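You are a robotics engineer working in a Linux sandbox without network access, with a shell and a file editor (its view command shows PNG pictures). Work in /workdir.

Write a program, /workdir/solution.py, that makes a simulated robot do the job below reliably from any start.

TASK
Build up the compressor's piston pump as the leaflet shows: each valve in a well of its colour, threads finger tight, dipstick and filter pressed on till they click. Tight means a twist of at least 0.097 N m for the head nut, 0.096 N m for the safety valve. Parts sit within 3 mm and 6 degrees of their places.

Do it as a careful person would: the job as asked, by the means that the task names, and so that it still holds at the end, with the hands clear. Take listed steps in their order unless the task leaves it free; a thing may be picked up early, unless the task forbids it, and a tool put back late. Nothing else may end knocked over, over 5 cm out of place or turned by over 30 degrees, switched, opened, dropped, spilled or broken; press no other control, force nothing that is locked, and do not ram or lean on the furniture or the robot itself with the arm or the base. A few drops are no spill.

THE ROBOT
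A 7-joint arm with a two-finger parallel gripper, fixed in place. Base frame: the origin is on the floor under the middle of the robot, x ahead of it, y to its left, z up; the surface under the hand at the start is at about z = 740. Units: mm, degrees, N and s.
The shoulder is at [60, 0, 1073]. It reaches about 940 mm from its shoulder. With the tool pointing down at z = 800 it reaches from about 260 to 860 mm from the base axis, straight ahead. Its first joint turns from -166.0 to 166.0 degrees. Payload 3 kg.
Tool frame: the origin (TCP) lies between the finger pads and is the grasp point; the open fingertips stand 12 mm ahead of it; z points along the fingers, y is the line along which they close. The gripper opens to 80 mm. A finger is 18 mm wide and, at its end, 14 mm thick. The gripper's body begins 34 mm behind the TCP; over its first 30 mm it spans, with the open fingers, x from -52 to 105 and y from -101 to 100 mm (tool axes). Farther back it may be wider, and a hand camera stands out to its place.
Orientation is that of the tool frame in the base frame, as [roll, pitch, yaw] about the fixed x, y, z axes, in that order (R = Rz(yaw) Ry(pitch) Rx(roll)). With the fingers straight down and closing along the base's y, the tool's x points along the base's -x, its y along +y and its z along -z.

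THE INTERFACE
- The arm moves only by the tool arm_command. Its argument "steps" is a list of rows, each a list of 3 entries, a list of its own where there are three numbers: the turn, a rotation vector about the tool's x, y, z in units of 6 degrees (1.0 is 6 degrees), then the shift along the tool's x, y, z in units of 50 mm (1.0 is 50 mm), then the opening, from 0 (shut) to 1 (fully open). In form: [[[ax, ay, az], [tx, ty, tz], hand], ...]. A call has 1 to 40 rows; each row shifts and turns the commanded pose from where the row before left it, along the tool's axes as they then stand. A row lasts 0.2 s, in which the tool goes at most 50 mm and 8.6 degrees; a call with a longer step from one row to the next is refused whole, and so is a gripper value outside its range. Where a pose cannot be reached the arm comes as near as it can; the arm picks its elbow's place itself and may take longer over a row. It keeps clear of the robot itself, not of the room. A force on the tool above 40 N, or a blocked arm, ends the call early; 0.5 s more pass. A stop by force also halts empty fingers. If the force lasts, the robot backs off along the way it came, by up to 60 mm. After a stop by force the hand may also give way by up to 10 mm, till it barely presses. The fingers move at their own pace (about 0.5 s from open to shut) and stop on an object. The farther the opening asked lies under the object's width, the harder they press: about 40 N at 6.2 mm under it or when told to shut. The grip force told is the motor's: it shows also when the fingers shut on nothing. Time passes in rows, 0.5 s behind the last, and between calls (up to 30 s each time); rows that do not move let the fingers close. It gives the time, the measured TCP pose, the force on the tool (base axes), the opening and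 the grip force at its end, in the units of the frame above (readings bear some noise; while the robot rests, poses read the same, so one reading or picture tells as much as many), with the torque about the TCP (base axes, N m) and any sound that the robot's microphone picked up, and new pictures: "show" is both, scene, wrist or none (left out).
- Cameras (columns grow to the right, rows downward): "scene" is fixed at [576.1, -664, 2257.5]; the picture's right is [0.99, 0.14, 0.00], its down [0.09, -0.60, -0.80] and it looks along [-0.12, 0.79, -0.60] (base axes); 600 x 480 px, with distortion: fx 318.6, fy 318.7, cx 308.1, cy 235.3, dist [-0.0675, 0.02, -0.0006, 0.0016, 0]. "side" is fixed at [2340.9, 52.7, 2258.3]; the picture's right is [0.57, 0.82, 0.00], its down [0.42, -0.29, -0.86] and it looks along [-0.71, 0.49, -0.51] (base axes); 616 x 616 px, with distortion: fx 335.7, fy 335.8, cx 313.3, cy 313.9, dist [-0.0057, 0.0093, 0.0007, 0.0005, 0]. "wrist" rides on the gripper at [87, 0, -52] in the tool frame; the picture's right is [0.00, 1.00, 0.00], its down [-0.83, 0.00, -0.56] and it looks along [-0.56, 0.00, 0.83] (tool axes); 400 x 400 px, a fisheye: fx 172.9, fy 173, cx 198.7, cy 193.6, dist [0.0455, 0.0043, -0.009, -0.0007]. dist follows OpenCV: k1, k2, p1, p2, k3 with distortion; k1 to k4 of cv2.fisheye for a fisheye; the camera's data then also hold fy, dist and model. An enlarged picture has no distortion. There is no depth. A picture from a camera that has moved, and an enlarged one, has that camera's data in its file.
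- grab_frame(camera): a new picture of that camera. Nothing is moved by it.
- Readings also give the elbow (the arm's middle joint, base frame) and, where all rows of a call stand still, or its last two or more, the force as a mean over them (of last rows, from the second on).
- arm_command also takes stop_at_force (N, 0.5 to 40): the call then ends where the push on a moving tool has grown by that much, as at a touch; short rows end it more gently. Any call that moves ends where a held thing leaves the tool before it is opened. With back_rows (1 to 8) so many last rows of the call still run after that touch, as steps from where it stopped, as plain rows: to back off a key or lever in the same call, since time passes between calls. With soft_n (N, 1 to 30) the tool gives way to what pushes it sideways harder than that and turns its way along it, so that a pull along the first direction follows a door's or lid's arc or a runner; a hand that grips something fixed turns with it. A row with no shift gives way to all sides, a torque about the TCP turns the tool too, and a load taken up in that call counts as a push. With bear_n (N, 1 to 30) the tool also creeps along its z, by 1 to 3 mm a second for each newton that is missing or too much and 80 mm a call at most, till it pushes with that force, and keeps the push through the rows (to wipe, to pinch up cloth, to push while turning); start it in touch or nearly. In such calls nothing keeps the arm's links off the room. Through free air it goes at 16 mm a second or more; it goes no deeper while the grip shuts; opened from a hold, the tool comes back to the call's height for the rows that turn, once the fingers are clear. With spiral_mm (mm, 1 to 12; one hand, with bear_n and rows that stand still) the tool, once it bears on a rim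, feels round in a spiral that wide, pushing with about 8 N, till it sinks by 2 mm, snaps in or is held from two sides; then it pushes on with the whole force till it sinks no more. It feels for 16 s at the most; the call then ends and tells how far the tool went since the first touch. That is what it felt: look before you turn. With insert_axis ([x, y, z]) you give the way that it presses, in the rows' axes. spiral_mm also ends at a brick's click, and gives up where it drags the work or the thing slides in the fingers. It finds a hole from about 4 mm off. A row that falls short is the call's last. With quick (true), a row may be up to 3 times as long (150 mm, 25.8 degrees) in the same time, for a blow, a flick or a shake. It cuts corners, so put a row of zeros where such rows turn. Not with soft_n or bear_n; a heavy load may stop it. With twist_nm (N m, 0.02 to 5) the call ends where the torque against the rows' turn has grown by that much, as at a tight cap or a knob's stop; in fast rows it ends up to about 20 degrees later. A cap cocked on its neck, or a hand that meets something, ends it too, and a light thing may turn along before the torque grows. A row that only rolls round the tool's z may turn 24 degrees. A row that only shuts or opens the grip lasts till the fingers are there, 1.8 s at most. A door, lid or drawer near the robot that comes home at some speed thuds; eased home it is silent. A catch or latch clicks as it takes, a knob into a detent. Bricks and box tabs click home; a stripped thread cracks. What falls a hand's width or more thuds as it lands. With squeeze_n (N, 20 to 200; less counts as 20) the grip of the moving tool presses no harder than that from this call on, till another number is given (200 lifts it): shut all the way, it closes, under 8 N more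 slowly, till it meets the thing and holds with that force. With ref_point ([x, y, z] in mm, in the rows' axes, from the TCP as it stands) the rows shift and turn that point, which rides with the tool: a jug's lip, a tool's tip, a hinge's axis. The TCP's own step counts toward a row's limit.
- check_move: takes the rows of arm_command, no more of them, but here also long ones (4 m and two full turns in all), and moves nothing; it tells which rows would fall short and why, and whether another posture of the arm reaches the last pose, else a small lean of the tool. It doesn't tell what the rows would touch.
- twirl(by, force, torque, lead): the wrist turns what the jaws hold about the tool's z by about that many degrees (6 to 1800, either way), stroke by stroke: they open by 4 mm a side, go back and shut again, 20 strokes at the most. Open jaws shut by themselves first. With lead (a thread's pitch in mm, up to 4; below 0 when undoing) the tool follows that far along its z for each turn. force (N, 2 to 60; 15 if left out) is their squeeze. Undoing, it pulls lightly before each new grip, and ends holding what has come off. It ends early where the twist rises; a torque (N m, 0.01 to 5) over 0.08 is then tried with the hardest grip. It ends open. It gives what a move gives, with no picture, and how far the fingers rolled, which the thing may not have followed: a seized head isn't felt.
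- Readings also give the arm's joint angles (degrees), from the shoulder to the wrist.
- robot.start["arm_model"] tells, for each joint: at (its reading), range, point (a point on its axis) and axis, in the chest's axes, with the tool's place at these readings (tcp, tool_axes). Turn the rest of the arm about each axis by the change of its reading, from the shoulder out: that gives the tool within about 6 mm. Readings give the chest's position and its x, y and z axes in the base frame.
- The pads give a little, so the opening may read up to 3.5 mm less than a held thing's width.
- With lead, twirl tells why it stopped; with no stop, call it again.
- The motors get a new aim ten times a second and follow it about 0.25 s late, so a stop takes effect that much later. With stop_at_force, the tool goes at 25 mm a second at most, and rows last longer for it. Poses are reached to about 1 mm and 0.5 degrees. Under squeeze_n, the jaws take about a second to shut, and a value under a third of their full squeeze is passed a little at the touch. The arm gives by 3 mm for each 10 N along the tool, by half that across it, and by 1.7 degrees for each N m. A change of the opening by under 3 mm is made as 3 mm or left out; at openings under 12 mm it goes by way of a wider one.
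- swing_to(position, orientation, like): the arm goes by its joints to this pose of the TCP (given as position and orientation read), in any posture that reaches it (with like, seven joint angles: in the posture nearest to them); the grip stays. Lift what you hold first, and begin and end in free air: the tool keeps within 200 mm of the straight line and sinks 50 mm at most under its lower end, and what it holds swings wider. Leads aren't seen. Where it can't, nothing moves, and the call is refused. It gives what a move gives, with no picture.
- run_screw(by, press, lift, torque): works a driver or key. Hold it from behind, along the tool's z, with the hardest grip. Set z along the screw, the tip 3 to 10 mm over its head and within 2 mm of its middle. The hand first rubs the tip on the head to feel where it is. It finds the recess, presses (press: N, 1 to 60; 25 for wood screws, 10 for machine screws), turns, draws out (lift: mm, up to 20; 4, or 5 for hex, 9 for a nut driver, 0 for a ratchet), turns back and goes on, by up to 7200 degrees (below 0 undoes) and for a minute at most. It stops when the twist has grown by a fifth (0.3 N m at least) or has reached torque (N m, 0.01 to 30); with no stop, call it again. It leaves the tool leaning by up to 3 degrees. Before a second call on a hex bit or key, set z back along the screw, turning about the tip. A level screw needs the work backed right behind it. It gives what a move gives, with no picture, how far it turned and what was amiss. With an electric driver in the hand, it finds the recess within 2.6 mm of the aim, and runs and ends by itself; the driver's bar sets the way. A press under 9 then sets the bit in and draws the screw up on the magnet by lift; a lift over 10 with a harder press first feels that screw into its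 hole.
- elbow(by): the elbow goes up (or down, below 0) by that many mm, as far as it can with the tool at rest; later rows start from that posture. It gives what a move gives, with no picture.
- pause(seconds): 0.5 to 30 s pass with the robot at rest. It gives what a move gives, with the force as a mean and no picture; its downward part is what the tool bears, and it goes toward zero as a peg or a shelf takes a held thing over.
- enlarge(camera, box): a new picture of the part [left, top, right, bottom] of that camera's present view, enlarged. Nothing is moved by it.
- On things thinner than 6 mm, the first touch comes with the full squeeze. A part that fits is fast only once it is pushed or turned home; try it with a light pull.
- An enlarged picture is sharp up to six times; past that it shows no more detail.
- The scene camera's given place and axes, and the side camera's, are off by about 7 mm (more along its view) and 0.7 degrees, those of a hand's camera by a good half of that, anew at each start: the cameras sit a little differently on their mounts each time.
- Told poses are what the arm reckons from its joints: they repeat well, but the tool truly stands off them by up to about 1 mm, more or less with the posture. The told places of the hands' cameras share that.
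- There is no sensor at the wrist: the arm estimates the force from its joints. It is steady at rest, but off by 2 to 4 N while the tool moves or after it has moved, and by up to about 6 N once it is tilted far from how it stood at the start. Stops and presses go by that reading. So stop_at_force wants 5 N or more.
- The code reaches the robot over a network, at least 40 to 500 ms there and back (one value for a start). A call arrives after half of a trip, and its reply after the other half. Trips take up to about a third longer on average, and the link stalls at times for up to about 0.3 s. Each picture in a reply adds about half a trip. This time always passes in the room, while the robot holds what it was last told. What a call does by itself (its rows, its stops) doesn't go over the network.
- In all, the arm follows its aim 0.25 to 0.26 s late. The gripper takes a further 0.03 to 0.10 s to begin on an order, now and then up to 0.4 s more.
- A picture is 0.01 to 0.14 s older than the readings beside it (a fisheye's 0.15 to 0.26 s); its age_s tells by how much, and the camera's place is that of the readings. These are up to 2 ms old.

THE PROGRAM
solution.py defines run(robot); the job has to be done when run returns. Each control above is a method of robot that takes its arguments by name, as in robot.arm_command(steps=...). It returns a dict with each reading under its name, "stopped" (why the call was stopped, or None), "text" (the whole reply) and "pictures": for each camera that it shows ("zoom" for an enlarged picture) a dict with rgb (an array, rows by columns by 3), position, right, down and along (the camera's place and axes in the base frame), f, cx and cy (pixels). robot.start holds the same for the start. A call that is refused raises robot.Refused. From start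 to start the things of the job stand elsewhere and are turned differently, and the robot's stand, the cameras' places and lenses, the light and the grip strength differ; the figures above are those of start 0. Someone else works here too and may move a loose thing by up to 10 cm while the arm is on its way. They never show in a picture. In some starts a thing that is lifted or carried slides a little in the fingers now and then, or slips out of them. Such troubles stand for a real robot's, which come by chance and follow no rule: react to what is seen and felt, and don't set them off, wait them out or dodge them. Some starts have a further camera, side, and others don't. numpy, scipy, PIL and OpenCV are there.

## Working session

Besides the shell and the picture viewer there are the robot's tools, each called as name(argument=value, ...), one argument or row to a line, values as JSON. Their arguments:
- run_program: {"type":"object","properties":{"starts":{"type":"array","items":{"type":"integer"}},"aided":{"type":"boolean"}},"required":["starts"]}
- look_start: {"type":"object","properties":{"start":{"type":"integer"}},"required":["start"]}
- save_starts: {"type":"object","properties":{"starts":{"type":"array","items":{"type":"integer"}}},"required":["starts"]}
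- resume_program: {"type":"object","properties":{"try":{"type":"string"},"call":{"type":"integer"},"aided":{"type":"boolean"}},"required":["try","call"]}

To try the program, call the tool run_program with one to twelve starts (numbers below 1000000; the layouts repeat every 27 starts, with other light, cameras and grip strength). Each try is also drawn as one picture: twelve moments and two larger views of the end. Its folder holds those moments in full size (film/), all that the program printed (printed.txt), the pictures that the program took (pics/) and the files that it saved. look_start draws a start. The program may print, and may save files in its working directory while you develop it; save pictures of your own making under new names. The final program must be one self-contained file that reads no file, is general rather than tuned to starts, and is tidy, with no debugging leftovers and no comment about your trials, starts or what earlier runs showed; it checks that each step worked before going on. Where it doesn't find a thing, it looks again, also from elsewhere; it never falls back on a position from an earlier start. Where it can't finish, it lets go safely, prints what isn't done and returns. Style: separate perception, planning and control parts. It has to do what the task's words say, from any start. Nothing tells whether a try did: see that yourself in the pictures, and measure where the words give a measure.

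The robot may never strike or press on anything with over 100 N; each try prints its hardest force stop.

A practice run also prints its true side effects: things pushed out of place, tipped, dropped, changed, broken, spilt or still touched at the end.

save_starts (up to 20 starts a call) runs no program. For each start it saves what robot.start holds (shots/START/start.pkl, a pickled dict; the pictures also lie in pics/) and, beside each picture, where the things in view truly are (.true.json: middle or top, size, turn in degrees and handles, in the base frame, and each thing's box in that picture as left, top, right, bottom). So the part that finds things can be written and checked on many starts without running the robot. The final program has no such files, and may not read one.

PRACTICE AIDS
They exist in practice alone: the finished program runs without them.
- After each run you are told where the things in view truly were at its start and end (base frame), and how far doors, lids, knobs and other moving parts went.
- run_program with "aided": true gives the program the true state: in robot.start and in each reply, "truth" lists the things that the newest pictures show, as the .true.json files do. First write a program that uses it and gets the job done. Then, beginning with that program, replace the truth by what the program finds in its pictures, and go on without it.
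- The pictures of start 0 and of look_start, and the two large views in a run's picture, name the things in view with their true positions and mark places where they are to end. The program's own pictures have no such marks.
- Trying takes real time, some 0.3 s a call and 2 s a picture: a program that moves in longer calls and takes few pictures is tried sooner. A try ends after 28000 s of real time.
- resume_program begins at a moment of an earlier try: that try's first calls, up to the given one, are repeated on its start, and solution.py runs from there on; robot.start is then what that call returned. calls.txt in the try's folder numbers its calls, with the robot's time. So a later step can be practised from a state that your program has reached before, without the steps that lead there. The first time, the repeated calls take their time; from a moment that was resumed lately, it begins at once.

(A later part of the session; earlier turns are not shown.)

View /workdir/m205.png

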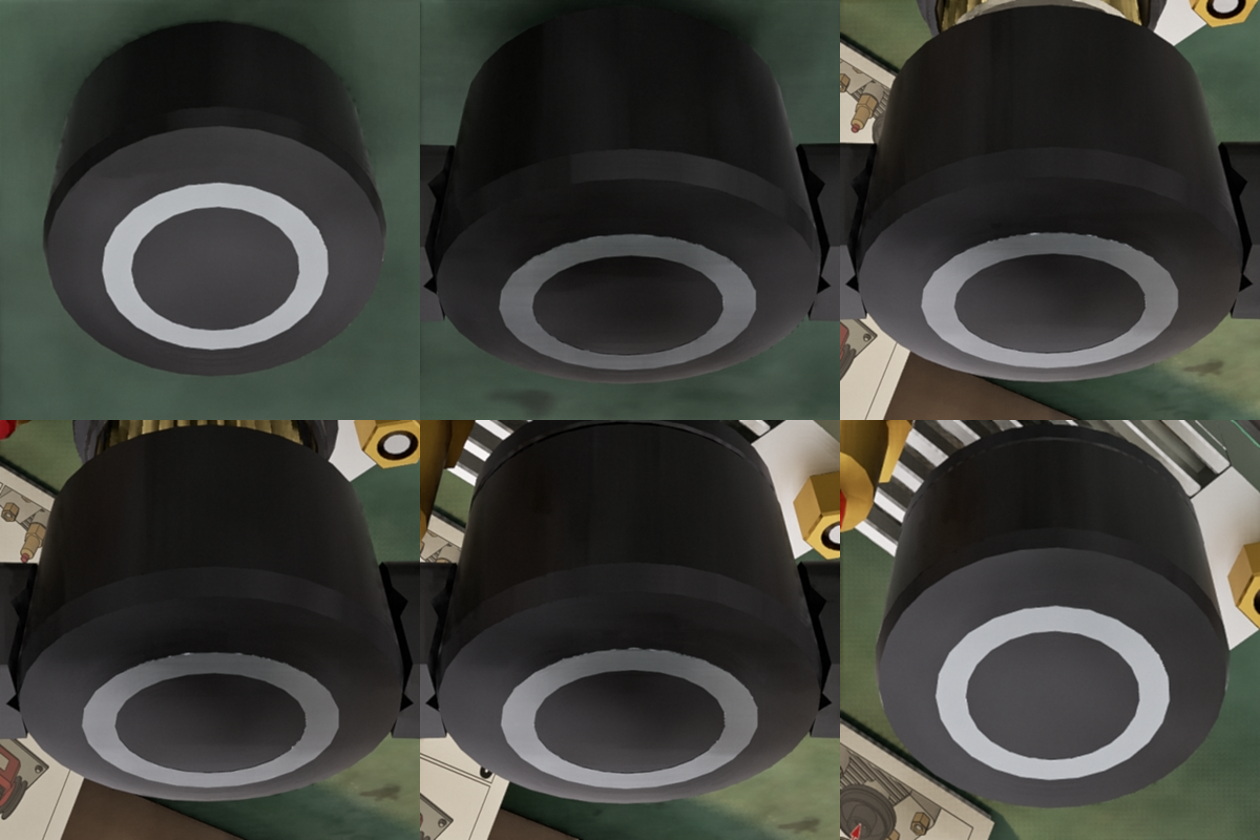

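run_program(
  starts=[212,213,214,215,216,217,218,219,220,221,222,223],
)

```text
start 212: the program ran to its end; ended at 1362 s after 664 calls; force stops 0; side effects: none; picture: runs/052_start212/film.png
truly, at the start (base frame, mm): copper gasket middle [64.0, 561.0, 755.0], turned -43.0 degrees; valve plate middle [285.0, 670.0, 745.0], turned 30.0 degrees; delivery valve middle [373.0, 313.0, 747.0], turned -77.0 degrees; delivery valve middle [404.0, 209.0, 747.0], turned 133.0 degrees; intake valve middle [618.0, 305.0, 747.0], turned -76.0 degrees; intake valve middle [327.0, 355.0, 747.0], turned 124.0 degrees; head gasket middle [129.0, 632.0, 755.0], turned -43.0 degrees; cylinder head middle [711.0, 344.0, 767.0], turned 116.0 degrees; pleated element middle [495.0, 70.0, 751.0], turned -149.0 degrees; head nut middle [475.0, 549.0, 745.0], turned -143.0 degrees; head nut middle [372.0, 646.0, 745.0], turned 108.0 degrees; pump dipstick middle [1.0, 532.0, 750.0], turned -155.0 degrees; safety valve middle [192.0, 704.0, 793.0], turned -45.0 degrees; filter base middle [505.0, 365.0, 749.0], turned 110.0 degrees; filter cover middle [565.0, 135.0, 754.0], turned -176.0 degrees
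truly, at the end (base frame, mm): copper gasket middle [354.0, 495.0, 853.0], turned -45.0 degrees; valve plate middle [353.0, 496.0, 859.0], turned -45.0 degrees; head gasket middle [353.0, 494.0, 864.0], turned -45.0 degrees; cylinder head middle [354.0, 496.0, 892.0], turned -45.0 degrees; pleated element middle [342.0, 507.0, 923.0], turned -105.0 degrees; head nut middle [301.0, 521.0, 896.0], turned -144.0 degrees; head nut middle [331.0, 544.0, 896.0], turned 9.0 degrees; head nut middle [403.0, 472.0, 896.0], turned 176.0 degrees; head nut middle [380.0, 442.0, 896.0], turned -160.0 degrees; pump dipstick middle [422.0, 426.0, 798.0], turned -86.0 degrees; safety valve middle [371.0, 478.0, 918.0], turned 44.0 degrees; filter base middle [342.0, 508.0, 916.0], turned 126.0 degrees; filter cover middle [342.0, 508.0, 926.0], turned -130.0 degrees; drilled block middle [213.0, 725.0, 760.0], turned -45.0 degrees; leaflet middle [605.0, 689.0, 873.0], turned -40.0 degrees; gasket rest middle [97.0, 596.0, 747.0], turned -43.0 degrees

start 213: the program ran to its end; ended at 2817 s after 1172 calls; force stops 0; side effects: none; picture: runs/052_start213/film.png
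truly, at the start (base frame, mm): copper gasket middle [383.0, 242.0, 755.0], turned -45.0 degrees; valve plate middle [573.0, 413.0, 745.0], turned -160.0 degrees; delivery valve middle [587.0, 103.0, 747.0], turned -41.0 degrees; delivery valve middle [697.0, -84.0, 747.0], turned -13.0 degrees; intake valve middle [821.0, -164.0, 747.0], turned 166.0 degrees; intake valve middle [614.0, 41.0, 747.0], turned 175.0 degrees; head gasket middle [451.0, 310.0, 755.0], turned -45.0 degrees; cylinder head middle [808.0, 2.0, 767.0], turned 157.0 degrees; pleated element middle [932.0, 104.0, 751.0], turned 61.0 degrees; head nut middle [710.0, -29.0, 745.0], turned -20.0 degrees; head nut middle [270.0, 294.0, 745.0], turned -11.0 degrees; head nut middle [614.0, -13.0, 745.0], turned -107.0 degrees; pump dipstick middle [539.0, 22.0, 750.0], turned -82.0 degrees; safety valve middle [311.0, 407.0, 793.0], turned -25.0 degrees; filter base middle [836.0, -243.0, 749.0], turned -62.0 degrees; filter cover middle [917.0, -139.0, 754.0], turned 54.0 degrees
truly, at the end (base frame, mm): copper gasket middle [672.0, 177.0, 853.0], turned -45.0 degrees; valve plate middle [672.0, 177.0, 858.0], turned -45.0 degrees; delivery valve middle [678.0, 154.0, 864.0], turned 39.0 degrees; delivery valve middle [650.0, 182.0, 864.0], turned -28.0 degrees; intake valve middle [667.0, 200.0, 864.0], turned -40.0 degrees; intake valve middle [695.0, 172.0, 864.0], turned -139.0 degrees; head gasket middle [672.0, 177.0, 864.0], turned -45.0 degrees; cylinder head middle [672.0, 177.0, 892.0], turned -45.0 degrees; pleated element middle [882.0, 131.0, 751.0], turned 58.0 degrees; head nut middle [649.0, 227.0, 896.0], turned 153.0 degrees; head nut middle [619.0, 203.0, 896.0], turned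 48.0 degrees; head nut middle [698.0, 124.0, 896.0], turned -28.0 degrees; pump dipstick middle [740.0, 108.0, 798.0], turned 147.0 degrees; safety valve middle [561.0, 407.0, 748.0], turned 0.0 degrees; filter base middle [740.0, -144.0, 749.0], turned -47.0 degrees; filter cover middle [468.0, 503.0, 754.0], turned -111.0 degrees
The filter element: it is not where it was.
The dipstick: it slipped out of the fingers.
The dipstick: it slipped out of the fingers.
The blue valve: it slipped out of the fingers.
The red valve: it is not where it was.
The red valve: it slipped out of the fingers.
The head gasket: it slipped out of the fingers.
The head nut: it slipped out of the fingers.
The safety valve: it slipped out of the fingers.
The safety valve: a pose is out of reach.
The safety valve: a pose is out of reach.
The safety valve: a pose is out of reach.
The safety valve: a pose is out of reach.
Stopped: the safety valve could not be fitted.
Not done: safety valve, filter base, filter element, filter cover

start 214: the program ran to its end; ended at 1582 s after 752 calls; force stops 0; side effects: none; picture: runs/052_start214/film.png
truly, at the start (base frame, mm): copper gasket middle [-10.0, 651.0, 755.0], turned -41.0 degrees; valve plate middle [181.0, 779.0, 745.0], turned -105.0 degrees; delivery valve middle [87.0, 569.0, 747.0], turned 180.0 degrees; delivery valve middle [607.0, 585.0, 747.0], turned -100.0 degrees; intake valve middle [220.0, 401.0, 747.0], turned -118.0 degrees; intake valve middle [354.0, 303.0, 747.0], turned -125.0 degrees; head gasket middle [53.0, 724.0, 755.0], turned -41.0 degrees; cylinder head middle [521.0, 344.0, 767.0], turned 104.0 degrees; pleated element middle [402.0, 395.0, 751.0], turned -155.0 degrees;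 head nut middle [382.0, 329.0, 745.0], turned 85.0 degrees; pump dipstick middle [124.0, 628.0, 750.0], turned 56.0 degrees; safety valve middle [-8.0, 823.0, 793.0], turned -49.0 degrees; filter base middle [93.0, 477.0, 749.0], turned 156.0 degrees; filter cover middle [441.0, 511.0, 754.0], turned 6.0 degrees
truly, at the end (base frame, mm): head gasket middle [283.0, 565.0, 864.0], turned -45.0 degrees; cylinder head middle [283.0, 566.0, 892.0], turned -45.0 degrees; head nut middle [309.0, 513.0, 896.0], turned -2.0 degrees; head nut middle [332.0, 543.0, 896.0], turned -127.0 degrees; head nut middle [230.0, 592.0, 896.0], turned -136.0 degrees; pump dipstick middle [351.0, 497.0, 798.0], turned -38.0 degrees; safety valve middle [300.0, 549.0, 918.0], turned -76.0 degrees; filter base middle [271.0, 578.0, 916.0], turned 141.0 degrees; filter cover middle [271.0, 578.0, 926.0], turned -25.0 degrees; leaflet middle [451.0, 805.0, 873.0], turned -44.0 degrees; gasket rest middle [21.0, 687.0, 747.0], turned -41.0 degrees
The dipstick: it slipped out of the fingers.
The head nut: it cannot be made out between the fingers.
The red valve: it slipped out of the fingers.
The safety valve: it has to be taken another way.

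start 215: the program ran to its end; ended at 1697 s after 813 calls; force stops 0; side effects: none; picture: runs/052_start215/film.png
truly, at the start (base frame, mm): copper gasket middle [36.0, 575.0, 755.0], turned -56.0 degrees; valve plate middle [175.0, 459.0, 745.0], turned 61.0 degrees; delivery valve middle [573.0, 491.0, 747.0], turned 82.0 degrees; delivery valve middle [452.0, 199.0, 747.0], turned 168.0 degrees; intake valve middle [716.0, 346.0, 747.0], turned 54.0 degrees; intake valve middle [361.0, 172.0, 747.0], turned -165.0 degrees; head gasket middle [116.0, 629.0, 755.0], turned -56.0 degrees; cylinder head middle [474.0, 333.0, 767.0], turned 106.0 degrees; pleated element middle [208.0, 367.0, 751.0], turned -12.0 degrees; head nut middle [231.0, 415.0, 745.0], turned 2.0 degrees; head nut middle [280.0, 373.0, 745.0], turned 6.0 degrees; head nut middle [321.0, 365.0, 745.0], turned -180.0 degrees; pump dipstick middle [223.0, 674.0, 750.0], turned -134.0 degrees; safety valve middle [85.0, 827.0, 793.0], turned -29.0 degrees; filter base middle [495.0, 553.0, 749.0], turned 3.0 degrees; filter cover middle [599.0, 217.0, 754.0], turned 156.0 degrees
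truly, at the end (base frame, mm): copper gasket middle [354.0, 495.0, 853.0], turned -45.0 degrees; valve plate middle [353.0, 495.0, 859.0], turned -45.0 degrees; delivery valve middle [331.0, 501.0, 864.0], turned 83.0 degrees; delivery valve middle [359.0, 473.0, 864.0], turned 175.0 degrees; intake valve middle [376.0, 490.0, 864.0], turned 77.0 degrees; intake valve middle [348.0, 519.0, 864.0], turned -148.0 degrees; head gasket middle [354.0, 495.0, 864.0], turned -45.0 degrees; cylinder head middle [353.0, 496.0, 892.0], turned -45.0 degrees; pleated element middle [342.0, 508.0, 923.0], turned -27.0 degrees; head nut middle [380.0, 442.0, 896.0], turned 142.0 degrees; head nut middle [403.0, 472.0, 896.0], turned 58.0 degrees; head nut middle [301.0, 521.0, 896.0], turned 162.0 degrees; pump dipstick middle [422.0, 426.0, 798.0], turned -11.0 degrees; safety valve middle [370.0, 479.0, 918.0], turned -14.0 degrees; filter base middle [341.0, 508.0, 916.0], turned 33.0 degrees; filter cover middle [341.0, 508.0, 926.0], turned 179.0 degrees
The head nut: it slipped out of the fingers.
The blue valve: it slipped out of the fingers.
The cylinder head: it is not where it was.
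The filter cover: it slipped out of the fingers.

start 216: the program ran to its end; ended at 1358 s after 661 calls; force stops 0; side effects: none; picture: runs/052_start216/film.png
truly, at the start (base frame, mm): copper gasket middle [88.0, 481.0, 755.0], turned -46.0 degrees; valve plate middle [317.0, 739.0, 745.0], turned -150.0 degrees; delivery valve middle [257.0, 482.0, 747.0], turned -173.0 degrees; delivery valve middle [758.0, 172.0, 747.0], turned 129.0 degrees; intake valve middle [566.0, 274.0, 747.0], turned -20.0 degrees; intake valve middle [302.0, 253.0, 747.0], turned 45.0 degrees; head gasket middle [157.0, 548.0, 755.0], turned -46.0 degrees; cylinder head middle [615.0, 148.0, 767.0], turned -135.0 degrees; pleated element middle [487.0, 229.0, 751.0], turned 71.0 degrees; head nut middle [330.0, 349.0, 745.0], turned 162.0 degrees; head nut middle [362.0, 249.0, 745.0], turned -137.0 degrees; pump dipstick middle [-29.0, 677.0, 750.0], turned 128.0 degrees; safety valve middle [117.0, 704.0, 793.0], turned -28.0 degrees; filter base middle [726.0, 67.0, 749.0], turned 106.0 degrees; filter cover middle [752.0, 304.0, 754.0], turned -50.0 degrees
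truly, at the end (base frame, mm): copper gasket middle [424.0, 425.0, 853.0], turned -45.0 degrees; valve plate middle [424.0, 425.0, 859.0], turned -44.0 degrees; delivery valve middle [401.0, 430.0, 864.0], turned 153.0 degrees; intake valve middle [447.0, 419.0, 864.0], turned -3.0 degrees; intake valve middle [418.0, 447.0, 864.0], turned 56.0 degrees; head gasket middle [424.0, 424.0, 864.0], turned -45.0 degrees; cylinder head middle [424.0, 424.0, 892.0], turned -45.0 degrees; pleated element middle [413.0, 436.0, 923.0], turned 85.0 degrees; head nut middle [474.0, 402.0, 896.0], turned -63.0 degrees; head nut middle [450.0, 371.0, 896.0], turned 138.0 degrees; head nut middle [371.0, 451.0, 896.0], turned -142.0 degrees; pump dipstick middle [493.0, 356.0, 798.0], turned -41.0 degrees; safety valve middle [441.0, 407.0, 918.0], turned 76.0 degrees; filter base middle [412.0, 436.0, 916.0], turned 150.0 degrees; filter cover middle [412.0, 436.0, 926.0], turned -33.0 degrees; leaflet middle [682.0, 609.0, 873.0], turned -47.0 degrees
The red valve: it is not where it was.

start 217: the program ran to its end; ended at 1385 s after 705 calls; force stops 0; side effects: none; picture: runs/052_start217/film.png
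truly, at the start (base frame, mm): copper gasket middle [161.0, 421.0, 755.0], turned -46.0 degrees; valve plate middle [422.0, 560.0, 745.0], turned 44.0 degrees; delivery valve middle [497.0, 506.0, 747.0], turned -76.0 degrees; delivery valve middle [654.0, -47.0, 747.0], turned 171.0 degrees; intake valve middle [379.0, 276.0, 747.0], turned 132.0 degrees; intake valve middle [844.0, 275.0, 747.0], turned 31.0 degrees; head gasket middle [229.0, 488.0, 755.0], turned -46.0 degrees; cylinder head middle [659.0, 43.0, 767.0], turned -44.0 degrees; pleated element middle [721.0, 118.0, 751.0], turned 21.0 degrees; head nut middle [418.0, 320.0, 745.0], turned -105.0 degrees; head nut middle [337.0, 498.0, 745.0], turned 144.0 degrees; pump dipstick middle [341.0, 584.0, 750.0], turned -59.0 degrees; safety valve middle [95.0, 548.0, 793.0], turned -63.0 degrees; filter base middle [467.0, 184.0, 749.0], turned 80.0 degrees; filter cover middle [662.0, 235.0, 754.0], turned 113.0 degrees
truly, at the end (base frame, mm): copper gasket middle [495.0, 353.0, 853.0], turned -45.0 degrees; valve plate middle [495.0, 353.0, 859.0], turned -45.0 degrees; head gasket middle [495.0, 353.0, 864.0], turned -45.0 degrees; cylinder head middle [495.0, 353.0, 892.0], turned -45.0 degrees; head nut middle [472.0, 403.0, 896.0], turned -79.0 degrees; head nut middle [544.0, 331.0, 896.0], turned -152.0 degrees; head nut middle [521.0, 301.0, 896.0], turned -102.0 degrees; head nut middle [442.0, 380.0, 896.0], turned 139.0 degrees; pump dipstick middle [564.0, 285.0, 798.0], turned -49.0 degrees; safety valve middle [512.0, 336.0, 918.0], turned 5.0 degrees; filter base middle [483.0, 365.0, 916.0], turned 117.0 degrees; filter cover middle [483.0, 365.0, 926.0], turned 174.0 degrees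; leaflet middle [698.0, 561.0, 873.0], turned -46.0 degrees; gasket rest middle [195.0, 455.0, 747.0], turned -46.0 degrees
The filter base: it slipped out of the fingers.

start 218: the program ran to its end; ended at 45 s after 35 calls; force stops 0; side effects: none; picture: runs/052_start218/film.png
truly, at the start (base frame, mm): copper gasket middle [223.0, 575.0, 755.0], turned -38.0 degrees; valve plate middle [371.0, 737.0, 745.0], turned -170.0 degrees; delivery valve middle [624.0, 569.0, 747.0], turned -125.0 degrees; delivery valve middle [483.0, 334.0, 747.0], turned 142.0 degrees; intake valve middle [664.0, 322.0, 747.0], turned -16.0 degrees; intake valve middle [763.0, 190.0, 747.0], turned -151.0 degrees; head gasket middle [282.0, 650.0, 755.0], turned -38.0 degrees; cylinder head middle [793.0, 337.0, 767.0], turned 30.0 degrees; pleated element middle [679.0, 162.0, 751.0], turned 74.0 degrees; head nut middle [357.0, 497.0, 745.0], turned 113.0 degrees; head nut middle [562.0, 155.0, 745.0], turned -84.0 degrees; head nut middle [209.0, 469.0, 745.0], turned 46.0 degrees; head nut middle [435.0, 303.0, 745.0], turned 20.0 degrees; pump dipstick middle [403.0, 412.0, 750.0], turned -58.0 degrees; safety valve middle [149.0, 754.0, 793.0], turned -52.0 degrees; filter base middle [706.0, 425.0, 749.0], turned 143.0 degrees
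truly, at the end (base frame, mm): copper gasket middle [223.0, 575.0, 755.0], turned -38.0 degrees; valve plate middle [371.0, 737.0, 745.0], turned -170.0 degrees; delivery valve middle [624.0, 569.0, 747.0], turned -125.0 degrees; delivery valve middle [483.0, 334.0, 747.0], turned 142.0 degrees; intake valve middle [664.0, 322.0, 747.0], turned -16.0 degrees; intake valve middle [763.0, 190.0, 747.0], turned -151.0 degrees; head gasket middle [282.0, 650.0, 755.0], turned -38.0 degrees; cylinder head middle [793.0, 337.0, 767.0], turned 30.0 degrees; pleated element middle [679.0, 162.0, 751.0], turned 74.0 degrees; head nut middle [357.0, 497.0, 745.0], turned 113.0 degrees; head nut middle [562.0, 155.0, 745.0], turned -84.0 degrees; head nut middle [209.0, 469.0, 745.0], turned 46.0 degrees; head nut middle [435.0, 303.0, 745.0], turned 20.0 degrees; pump dipstick middle [403.0, 412.0, 750.0], turned -58.0 degrees; safety valve middle [149.0, 754.0, 793.0], turned -52.0 degrees; filter base middle [706.0, 425.0, 749.0], turned 143.0 degrees
Stopped: the pump was not found.
Not done: copper gasket, dipstick, valve plate, blue valve, blue valve, red valve, red valve, head gasket, cylinder head, head nut, head nut, head nut, head nut, safety valve, filter base, filter element, filter cover

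start 219: the program ran to its end; ended at 1385 s after 669 calls; force stops 0; side effects: none; picture: runs/052_start219/film.png
truly, at the start (base frame, mm): copper gasket middle [149.0, 497.0, 755.0], turned -50.0 degrees; valve plate middle [290.0, 664.0, 745.0], turned 41.0 degrees; delivery valve middle [418.0, 130.0, 747.0], turned -24.0 degrees; delivery valve middle [565.0, 46.0, 747.0], turned -49.0 degrees; intake valve middle [802.0, 343.0, 747.0], turned 156.0 degrees; intake valve middle [664.0, 225.0, 747.0], turned -130.0 degrees; head gasket middle [223.0, 559.0, 755.0], turned -50.0 degrees; cylinder head middle [489.0, 229.0, 767.0], turned -88.0 degrees; pleated element middle [598.0, 434.0, 751.0], turned -77.0 degrees; head nut middle [268.0, 760.0, 745.0], turned 19.0 degrees; head nut middle [319.0, 215.0, 745.0], turned 137.0 degrees; head nut middle [240.0, 308.0, 745.0], turned -89.0 degrees; pump dipstick middle [-3.0, 592.0, 750.0], turned -116.0 degrees; safety valve middle [105.0, 675.0, 793.0], turned -45.0 degrees; filter base middle [635.0, 11.0, 749.0], turned -158.0 degrees; filter cover middle [636.0, 148.0, 754.0], turned -86.0 degrees
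truly, at the end (base frame, mm): copper gasket middle [424.0, 425.0, 853.0], turned -45.0 degrees; valve plate middle [424.0, 424.0, 858.0], turned -45.0 degrees; delivery valve middle [402.0, 430.0, 864.0], turned -3.0 degrees; delivery valve middle [429.0, 402.0, 864.0], turned -13.0 degrees; intake valve middle [419.0, 447.0, 864.0], turned -164.0 degrees; intake valve middle [447.0, 419.0, 864.0], turned -96.0 degrees; head gasket middle [424.0, 424.0, 864.0], turned -45.0 degrees; cylinder head middle [424.0, 424.0, 892.0], turned -45.0 degrees; pleated element middle [413.0, 435.0, 923.0], turned -62.0 degrees; head nut middle [474.0, 402.0, 896.0], turned 104.0 degrees; head nut middle [371.0, 451.0, 896.0], turned -88.0 degrees; head nut middle [450.0, 371.0, 896.0], turned -45.0 degrees; pump dipstick middle [493.0, 356.0, 798.0], turned -25.0 degrees; safety valve middle [441.0, 407.0, 918.0], turned 15.0 degrees; filter base middle [412.0, 436.0, 916.0], turned -111.0 degrees; filter cover middle [412.0, 436.0, 926.0], turned -56.0 degrees
The head nut: the fingers did not get it.

start 220: the program ran to its end; ended at 2216 s after 904 calls; force stops 0; side effects: none; picture: runs/052_start220/film.png
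truly, at the start (base frame, mm): copper gasket middle [163.0, 572.0, 755.0], turned -54.0 degrees; valve plate middle [306.0, 417.0, 745.0], turned 133.0 degrees; delivery valve middle [649.0, 485.0, 747.0], turned -148.0 degrees; delivery valve middle [640.0, 254.0, 747.0], turned 115.0 degrees; intake valve middle [674.0, 213.0, 747.0], turned -172.0 degrees; intake valve middle [447.0, 299.0, 747.0], turned 88.0 degrees; head gasket middle [240.0, 628.0, 755.0], turned -54.0 degrees; cylinder head middle [775.0, 307.0, 767.0], turned 141.0 degrees; pleated element middle [543.0, 321.0, 751.0], turned -136.0 degrees; head nut middle [496.0, 722.0, 745.0], turned -10.0 degrees; head nut middle [417.0, 445.0, 745.0], turned -112.0 degrees; head nut middle [404.0, 341.0, 745.0], turned 166.0 degrees; pump dipstick middle [444.0, 693.0, 750.0], turned -146.0 degrees; safety valve middle [245.0, 780.0, 793.0], turned -29.0 degrees; filter base middle [698.0, 433.0, 749.0], turned -168.0 degrees; filter cover middle [690.0, 39.0, 754.0], turned -147.0 degrees
truly, at the end (base frame, mm): copper gasket middle [495.0, 495.0, 853.0], turned -45.0 degrees; valve plate middle [495.0, 496.0, 858.0], turned -45.0 degrees; cylinder head middle [495.0, 494.0, 892.0], turned -45.0 degrees; head nut middle [442.0, 521.0, 896.0], turned 145.0 degrees; head nut middle [544.0, 472.0, 896.0], turned 50.0 degrees; head nut middle [521.0, 442.0, 896.0], turned -107.0 degrees; head nut middle [472.0, 544.0, 896.0], turned -148.0 degrees; pump dipstick middle [564.0, 426.0, 798.0], turned -56.0 degrees; safety valve middle [512.0, 477.0, 918.0], turned 75.0 degrees; filter base middle [483.0, 506.0, 916.0], turned -168.0 degrees; filter cover middle [483.0, 506.0, 926.0], turned -102.0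 degrees; leaflet middle [719.0, 694.0, 873.0], turned -48.0 degrees; gasket rest middle [202.0, 600.0, 747.0], turned -54.0 degrees
The head nut: it slipped out of the fingers.
The blue valve: it cannot be made out between the fingers.
The red valve: the fingers did not get it.
The cylinder head: it slipped out of the fingers.
The cylinder head: it slipped out of the fingers.
The filter element: it slipped out of the fingers.

start 221: the program ran to its end; ended at 1274 s after 654 calls; force stops 0; side effects: none; picture: runs/052_start221/film.png
truly, at the start (base frame, mm): copper gasket middle [295.0, 338.0, 755.0], turned -43.0 degrees; valve plate middle [401.0, 687.0, 745.0], turned -25.0 degrees; delivery valve middle [423.0, 189.0, 747.0], turned 133.0 degrees; delivery valve middle [844.0, 247.0, 747.0], turned 179.0 degrees; intake valve middle [555.0, 67.0, 747.0], turned 155.0 degrees; intake valve middle [671.0, -119.0, 747.0], turned 62.0 degrees; head gasket middle [361.0, 408.0, 755.0], turned -43.0 degrees; cylinder head middle [774.0, 139.0, 767.0], turned 19.0 degrees; pleated element middle [711.0, -28.0, 751.0], turned 166.0 degrees; head nut middle [368.0, 516.0, 745.0], turned -154.0 degrees; pump dipstick middle [437.0, 555.0, 750.0], turned 104.0 degrees; safety valve middle [142.0, 461.0, 793.0], turned -74.0 degrees; filter base middle [678.0, 374.0, 749.0], turned -153.0 degrees; filter cover middle [791.0, -120.0, 754.0], turned -96.0 degrees; gasket rest middle [328.0, 373.0, 747.0], turned -43.0 degrees; drilled block middle [171.0, 470.0, 760.0], turned -74.0 degrees
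truly, at the end (base frame, mm): copper gasket middle [566.0, 283.0, 853.0], turned -45.0 degrees; valve plate middle [567.0, 283.0, 859.0], turned -45.0 degrees; delivery valve middle [572.0, 260.0, 864.0], turned 128.0 degrees; delivery valve middle [544.0, 288.0, 864.0], turned -113.0 degrees; intake valve middle [589.0, 278.0, 864.0], turned 162.0 degrees; intake valve middle [561.0, 306.0, 864.0], turned 107.0 degrees; head gasket middle [566.0, 283.0, 864.0], turned -45.0 degrees; cylinder head middle [565.0, 283.0, 892.0], turned -45.0 degrees; pleated element middle [553.0, 295.0, 923.0], turned -164.0 degrees; head nut middle [615.0, 260.0, 896.0], turned -31.0 degrees; head nut middle [543.0, 332.0, 896.0], turned -79.0 degrees; head nut middle [513.0, 309.0, 896.0], turned 66.0 degrees; head nut middle [592.0, 230.0, 896.0], turned 98.0 degrees; pump dipstick middle [634.0, 214.0, 798.0], turned -102.0 degrees; safety valve middle [582.0, 266.0, 918.0], turned 5.0 degrees; filter base middle [554.0, 295.0, 916.0], turned -137.0 degrees
The filter cover: it is not where it was.

start 222: the program ran to its end; ended at 1495 s after 765 calls; force stops 0; side effects: none; picture: runs/052_start222/film.png
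truly, at the start (base frame, mm): copper gasket middle [163.0, 626.0, 755.0], turned -32.0 degrees; valve plate middle [23.0, 731.0, 745.0], turned 118.0 degrees; delivery valve middle [428.0, 383.0, 747.0], turned 125.0 degrees; delivery valve middle [758.0, 284.0, 747.0], turned -27.0 degrees; intake valve middle [567.0, 453.0, 747.0], turned 119.0 degrees; intake valve middle [468.0, 335.0, 747.0], turned -81.0 degrees; head gasket middle [213.0, 708.0, 755.0], turned -32.0 degrees; cylinder head middle [753.0, 385.0, 767.0], turned -119.0 degrees; pleated element middle [578.0, 588.0, 751.0], turned 116.0 degrees; head nut middle [258.0, 464.0, 745.0], turned 108.0 degrees; head nut middle [268.0, 594.0, 745.0], turned -164.0 degrees; head nut middle [487.0, 635.0, 745.0], turned 8.0 degrees; head nut middle [496.0, 279.0, 745.0], turned -5.0 degrees; pump dipstick middle [341.0, 775.0, 750.0], turned 152.0 degrees; safety valve middle [265.0, 794.0, 793.0], turned -14.0 degrees; filter base middle [602.0, 144.0, 749.0], turned -72.0 degrees
truly, at the end (base frame, mm): valve plate middle [424.0, 566.0, 858.0], turned -45.0 degrees; cylinder head middle [424.0, 566.0, 892.0], turned -45.0 degrees; head nut middle [371.0, 592.0, 896.0], turned 32.0 degrees; head nut middle [474.0, 543.0, 896.0], turned -67.0 degrees; head nut middle [450.0, 513.0, 896.0], turned 136.0 degrees; pump dipstick middle [493.0, 497.0, 798.0], turned -49.0 degrees; safety valve middle [441.0, 549.0, 918.0], turned -15.0 degrees; filter base middle [412.0, 578.0, 916.0], turned -28.0 degrees; filter cover middle [412.0, 578.0, 926.0], turned 66.0 degrees; leaflet middle [594.0, 803.0, 873.0], turned -41.0 degrees; gasket rest middle [188.0, 667.0, 747.0], turned -32.0 degrees; drilled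 block middle [272.0, 823.0, 760.0], turned -14.0 degrees
The valve plate: it slipped out of the fingers.
The blue valve: it is not where it was.
The blue valve: it slipped out of the fingers.

start 223: the program ran to its end; ended at 1293 s after 627 calls; force stops 0; side effects: none; picture: runs/052_start223/film.png
truly, at the start (base frame, mm): copper gasket middle [106.0, 400.0, 755.0], turned -37.0 degrees; valve plate middle [286.0, 560.0, 745.0], turned -47.0 degrees; delivery valve middle [459.0, 186.0, 747.0], turned 130.0 degrees; delivery valve middle [582.0, 119.0, 747.0], turned -2.0 degrees; intake valve middle [383.0, 240.0, 747.0], turned 128.0 degrees; intake valve middle [653.0, -47.0, 747.0], turned 25.0 degrees; head gasket middle [164.0, 477.0, 755.0], turned -37.0 degrees; cylinder head middle [729.0, 196.0, 767.0], turned -173.0 degrees; pleated element middle [329.0, 216.0, 751.0], turned -53.0 degrees; head nut middle [445.0, 572.0, 745.0], turned 78.0 degrees; head nut middle [596.0, 171.0, 745.0], turned -170.0 degrees; pump dipstick middle [70.0, 642.0, 750.0], turned 50.0 degrees; safety valve middle [163.0, 658.0, 793.0], turned -55.0 degrees; filter base middle [600.0, 285.0, 749.0], turned 41.0 degrees; filter cover middle [498.0, 80.0, 754.0], turned -75.0 degrees; gasket rest middle [135.0, 439.0, 747.0], turned -37.0 degrees
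truly, at the end (base frame, mm): copper gasket middle [424.0, 354.0, 853.0], turned -45.0 degrees; valve plate middle [425.0, 353.0, 859.0], turned -45.0 degrees; delivery valve middle [402.0, 358.0, 864.0], turned 136.0 degrees; delivery valve middle [431.0, 330.0, 864.0], turned 19.0 degrees; intake valve middle [420.0, 376.0, 864.0], turned 147.0 degrees; intake valve middle [448.0, 348.0, 864.0], turned 73.0 degrees; head gasket middle [425.0, 353.0, 864.0], turned -45.0 degrees; cylinder head middle [425.0, 353.0, 892.0], turned -45.0 degrees; pleated element middle [413.0, 365.0, 923.0], turned -52.0 degrees; head nut middle [402.0, 403.0, 896.0], turned -140.0 degrees; head nut middle [371.0, 380.0, 896.0], turned -92.0 degrees; head nut middle [474.0, 331.0, 896.0], turned 120.0 degrees; head nut middle [450.0, 301.0, 896.0], turned -37.0 degrees; pump dipstick middle [493.0, 285.0, 798.0], turned -56.0 degrees; safety valve middle [441.0, 336.0, 918.0], turned 15.0 degrees; filter base middle [413.0, 365.0, 916.0], turned -3.0 degrees
```

```bash
cd /workdir && wc -l src/*.py && cat runs/052_start218/calls.txt && ls runs/052_start218/pics && cat dev/final.sh dev/build.sh
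```

```text
   105 src/a_geometry.py
   181 src/b_shapes.py
   114 src/c_models.py
   132 src/c_q_kinds.py
   211 src/d_perception.py
   113 src/d_spot.py
   194 src/d_z_scene.py
   597 src/e_planning.py
   207 src/f_control.py
   226 src/g_scout.py
   231 src/h_hand.py
   200 src/i_job.py
  2511 total
1 2.7 s swing_to
2 2.8 s enlarge
3 2.9 s enlarge
4 5.2 s swing_to
5 5.3 s enlarge
6 7.8 s swing_to
7 7.9 s enlarge
8 8.1 s enlarge
9 10.3 s swing_to
10 10.4 s enlarge
11 13.8 s swing_to
12 13.9 s enlarge
13 14.1 s enlarge
14 15.7 s swing_to
15 15.8 s enlarge
16 19.8 s swing_to
17 19.9 s enlarge
18 20.0 s enlarge
19 21.5 s swing_to
20 21.6 s enlarge
21 27.1 s swing_to
22 27.2 s enlarge
23 27.4 s enlarge
24 28.7 s swing_to
25 28.8 s enlarge
26 32.2 s swing_to
27 35.2 s swing_to
28 37.6 s swing_to
29 42.7 s swing_to
30 42.8 s enlarge
31 42.9 s enlarge
32 44.5 s swing_to
33 44.6 s enlarge
000_scene.json
000_scene.png
000_side.json
000_side.png
000_wrist.json
000_wrist.png
002_zoom.json
002_zoom.png
003_zoom.json
003_zoom.png
006_zoom.json
006_zoom.png
008_zoom.json
008_zoom.png
009_zoom.json
009_zoom.png
012_zoom.json
012_zoom.png
014_zoom.json
014_zoom.png
015_zoom.json
015_zoom.png
018_zoom.json
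018_zoom.png
020_zoom.json
020_zoom.png
021_zoom.json
021_zoom.png
024_zoom.json
024_zoom.png
027_zoom.json
027_zoom.png
028_zoom.json
028_zoom.png
030_zoom.json
030_zoom.png
040_zoom.json
040_zoom.png
041_zoom.json
041_zoom.png
043_zoom.json
043_zoom.png
#!/bin/bash
# the final solution.py: src without the diagnostic tags
cd /workdir; cat src/*.py | grep -v "^ *tag('" > solution.py; python -c "import ast;ast.parse(open('/workdir/solution.py').read())"
#!/bin/bash
# build.sh [extra files]: dev build of solution.py
cd /workdir; cat src/*.py "$@" dev/wrapper.py > solution.py; python -c "import ast;ast.parse(open('/workdir/solution.py').read())"
```

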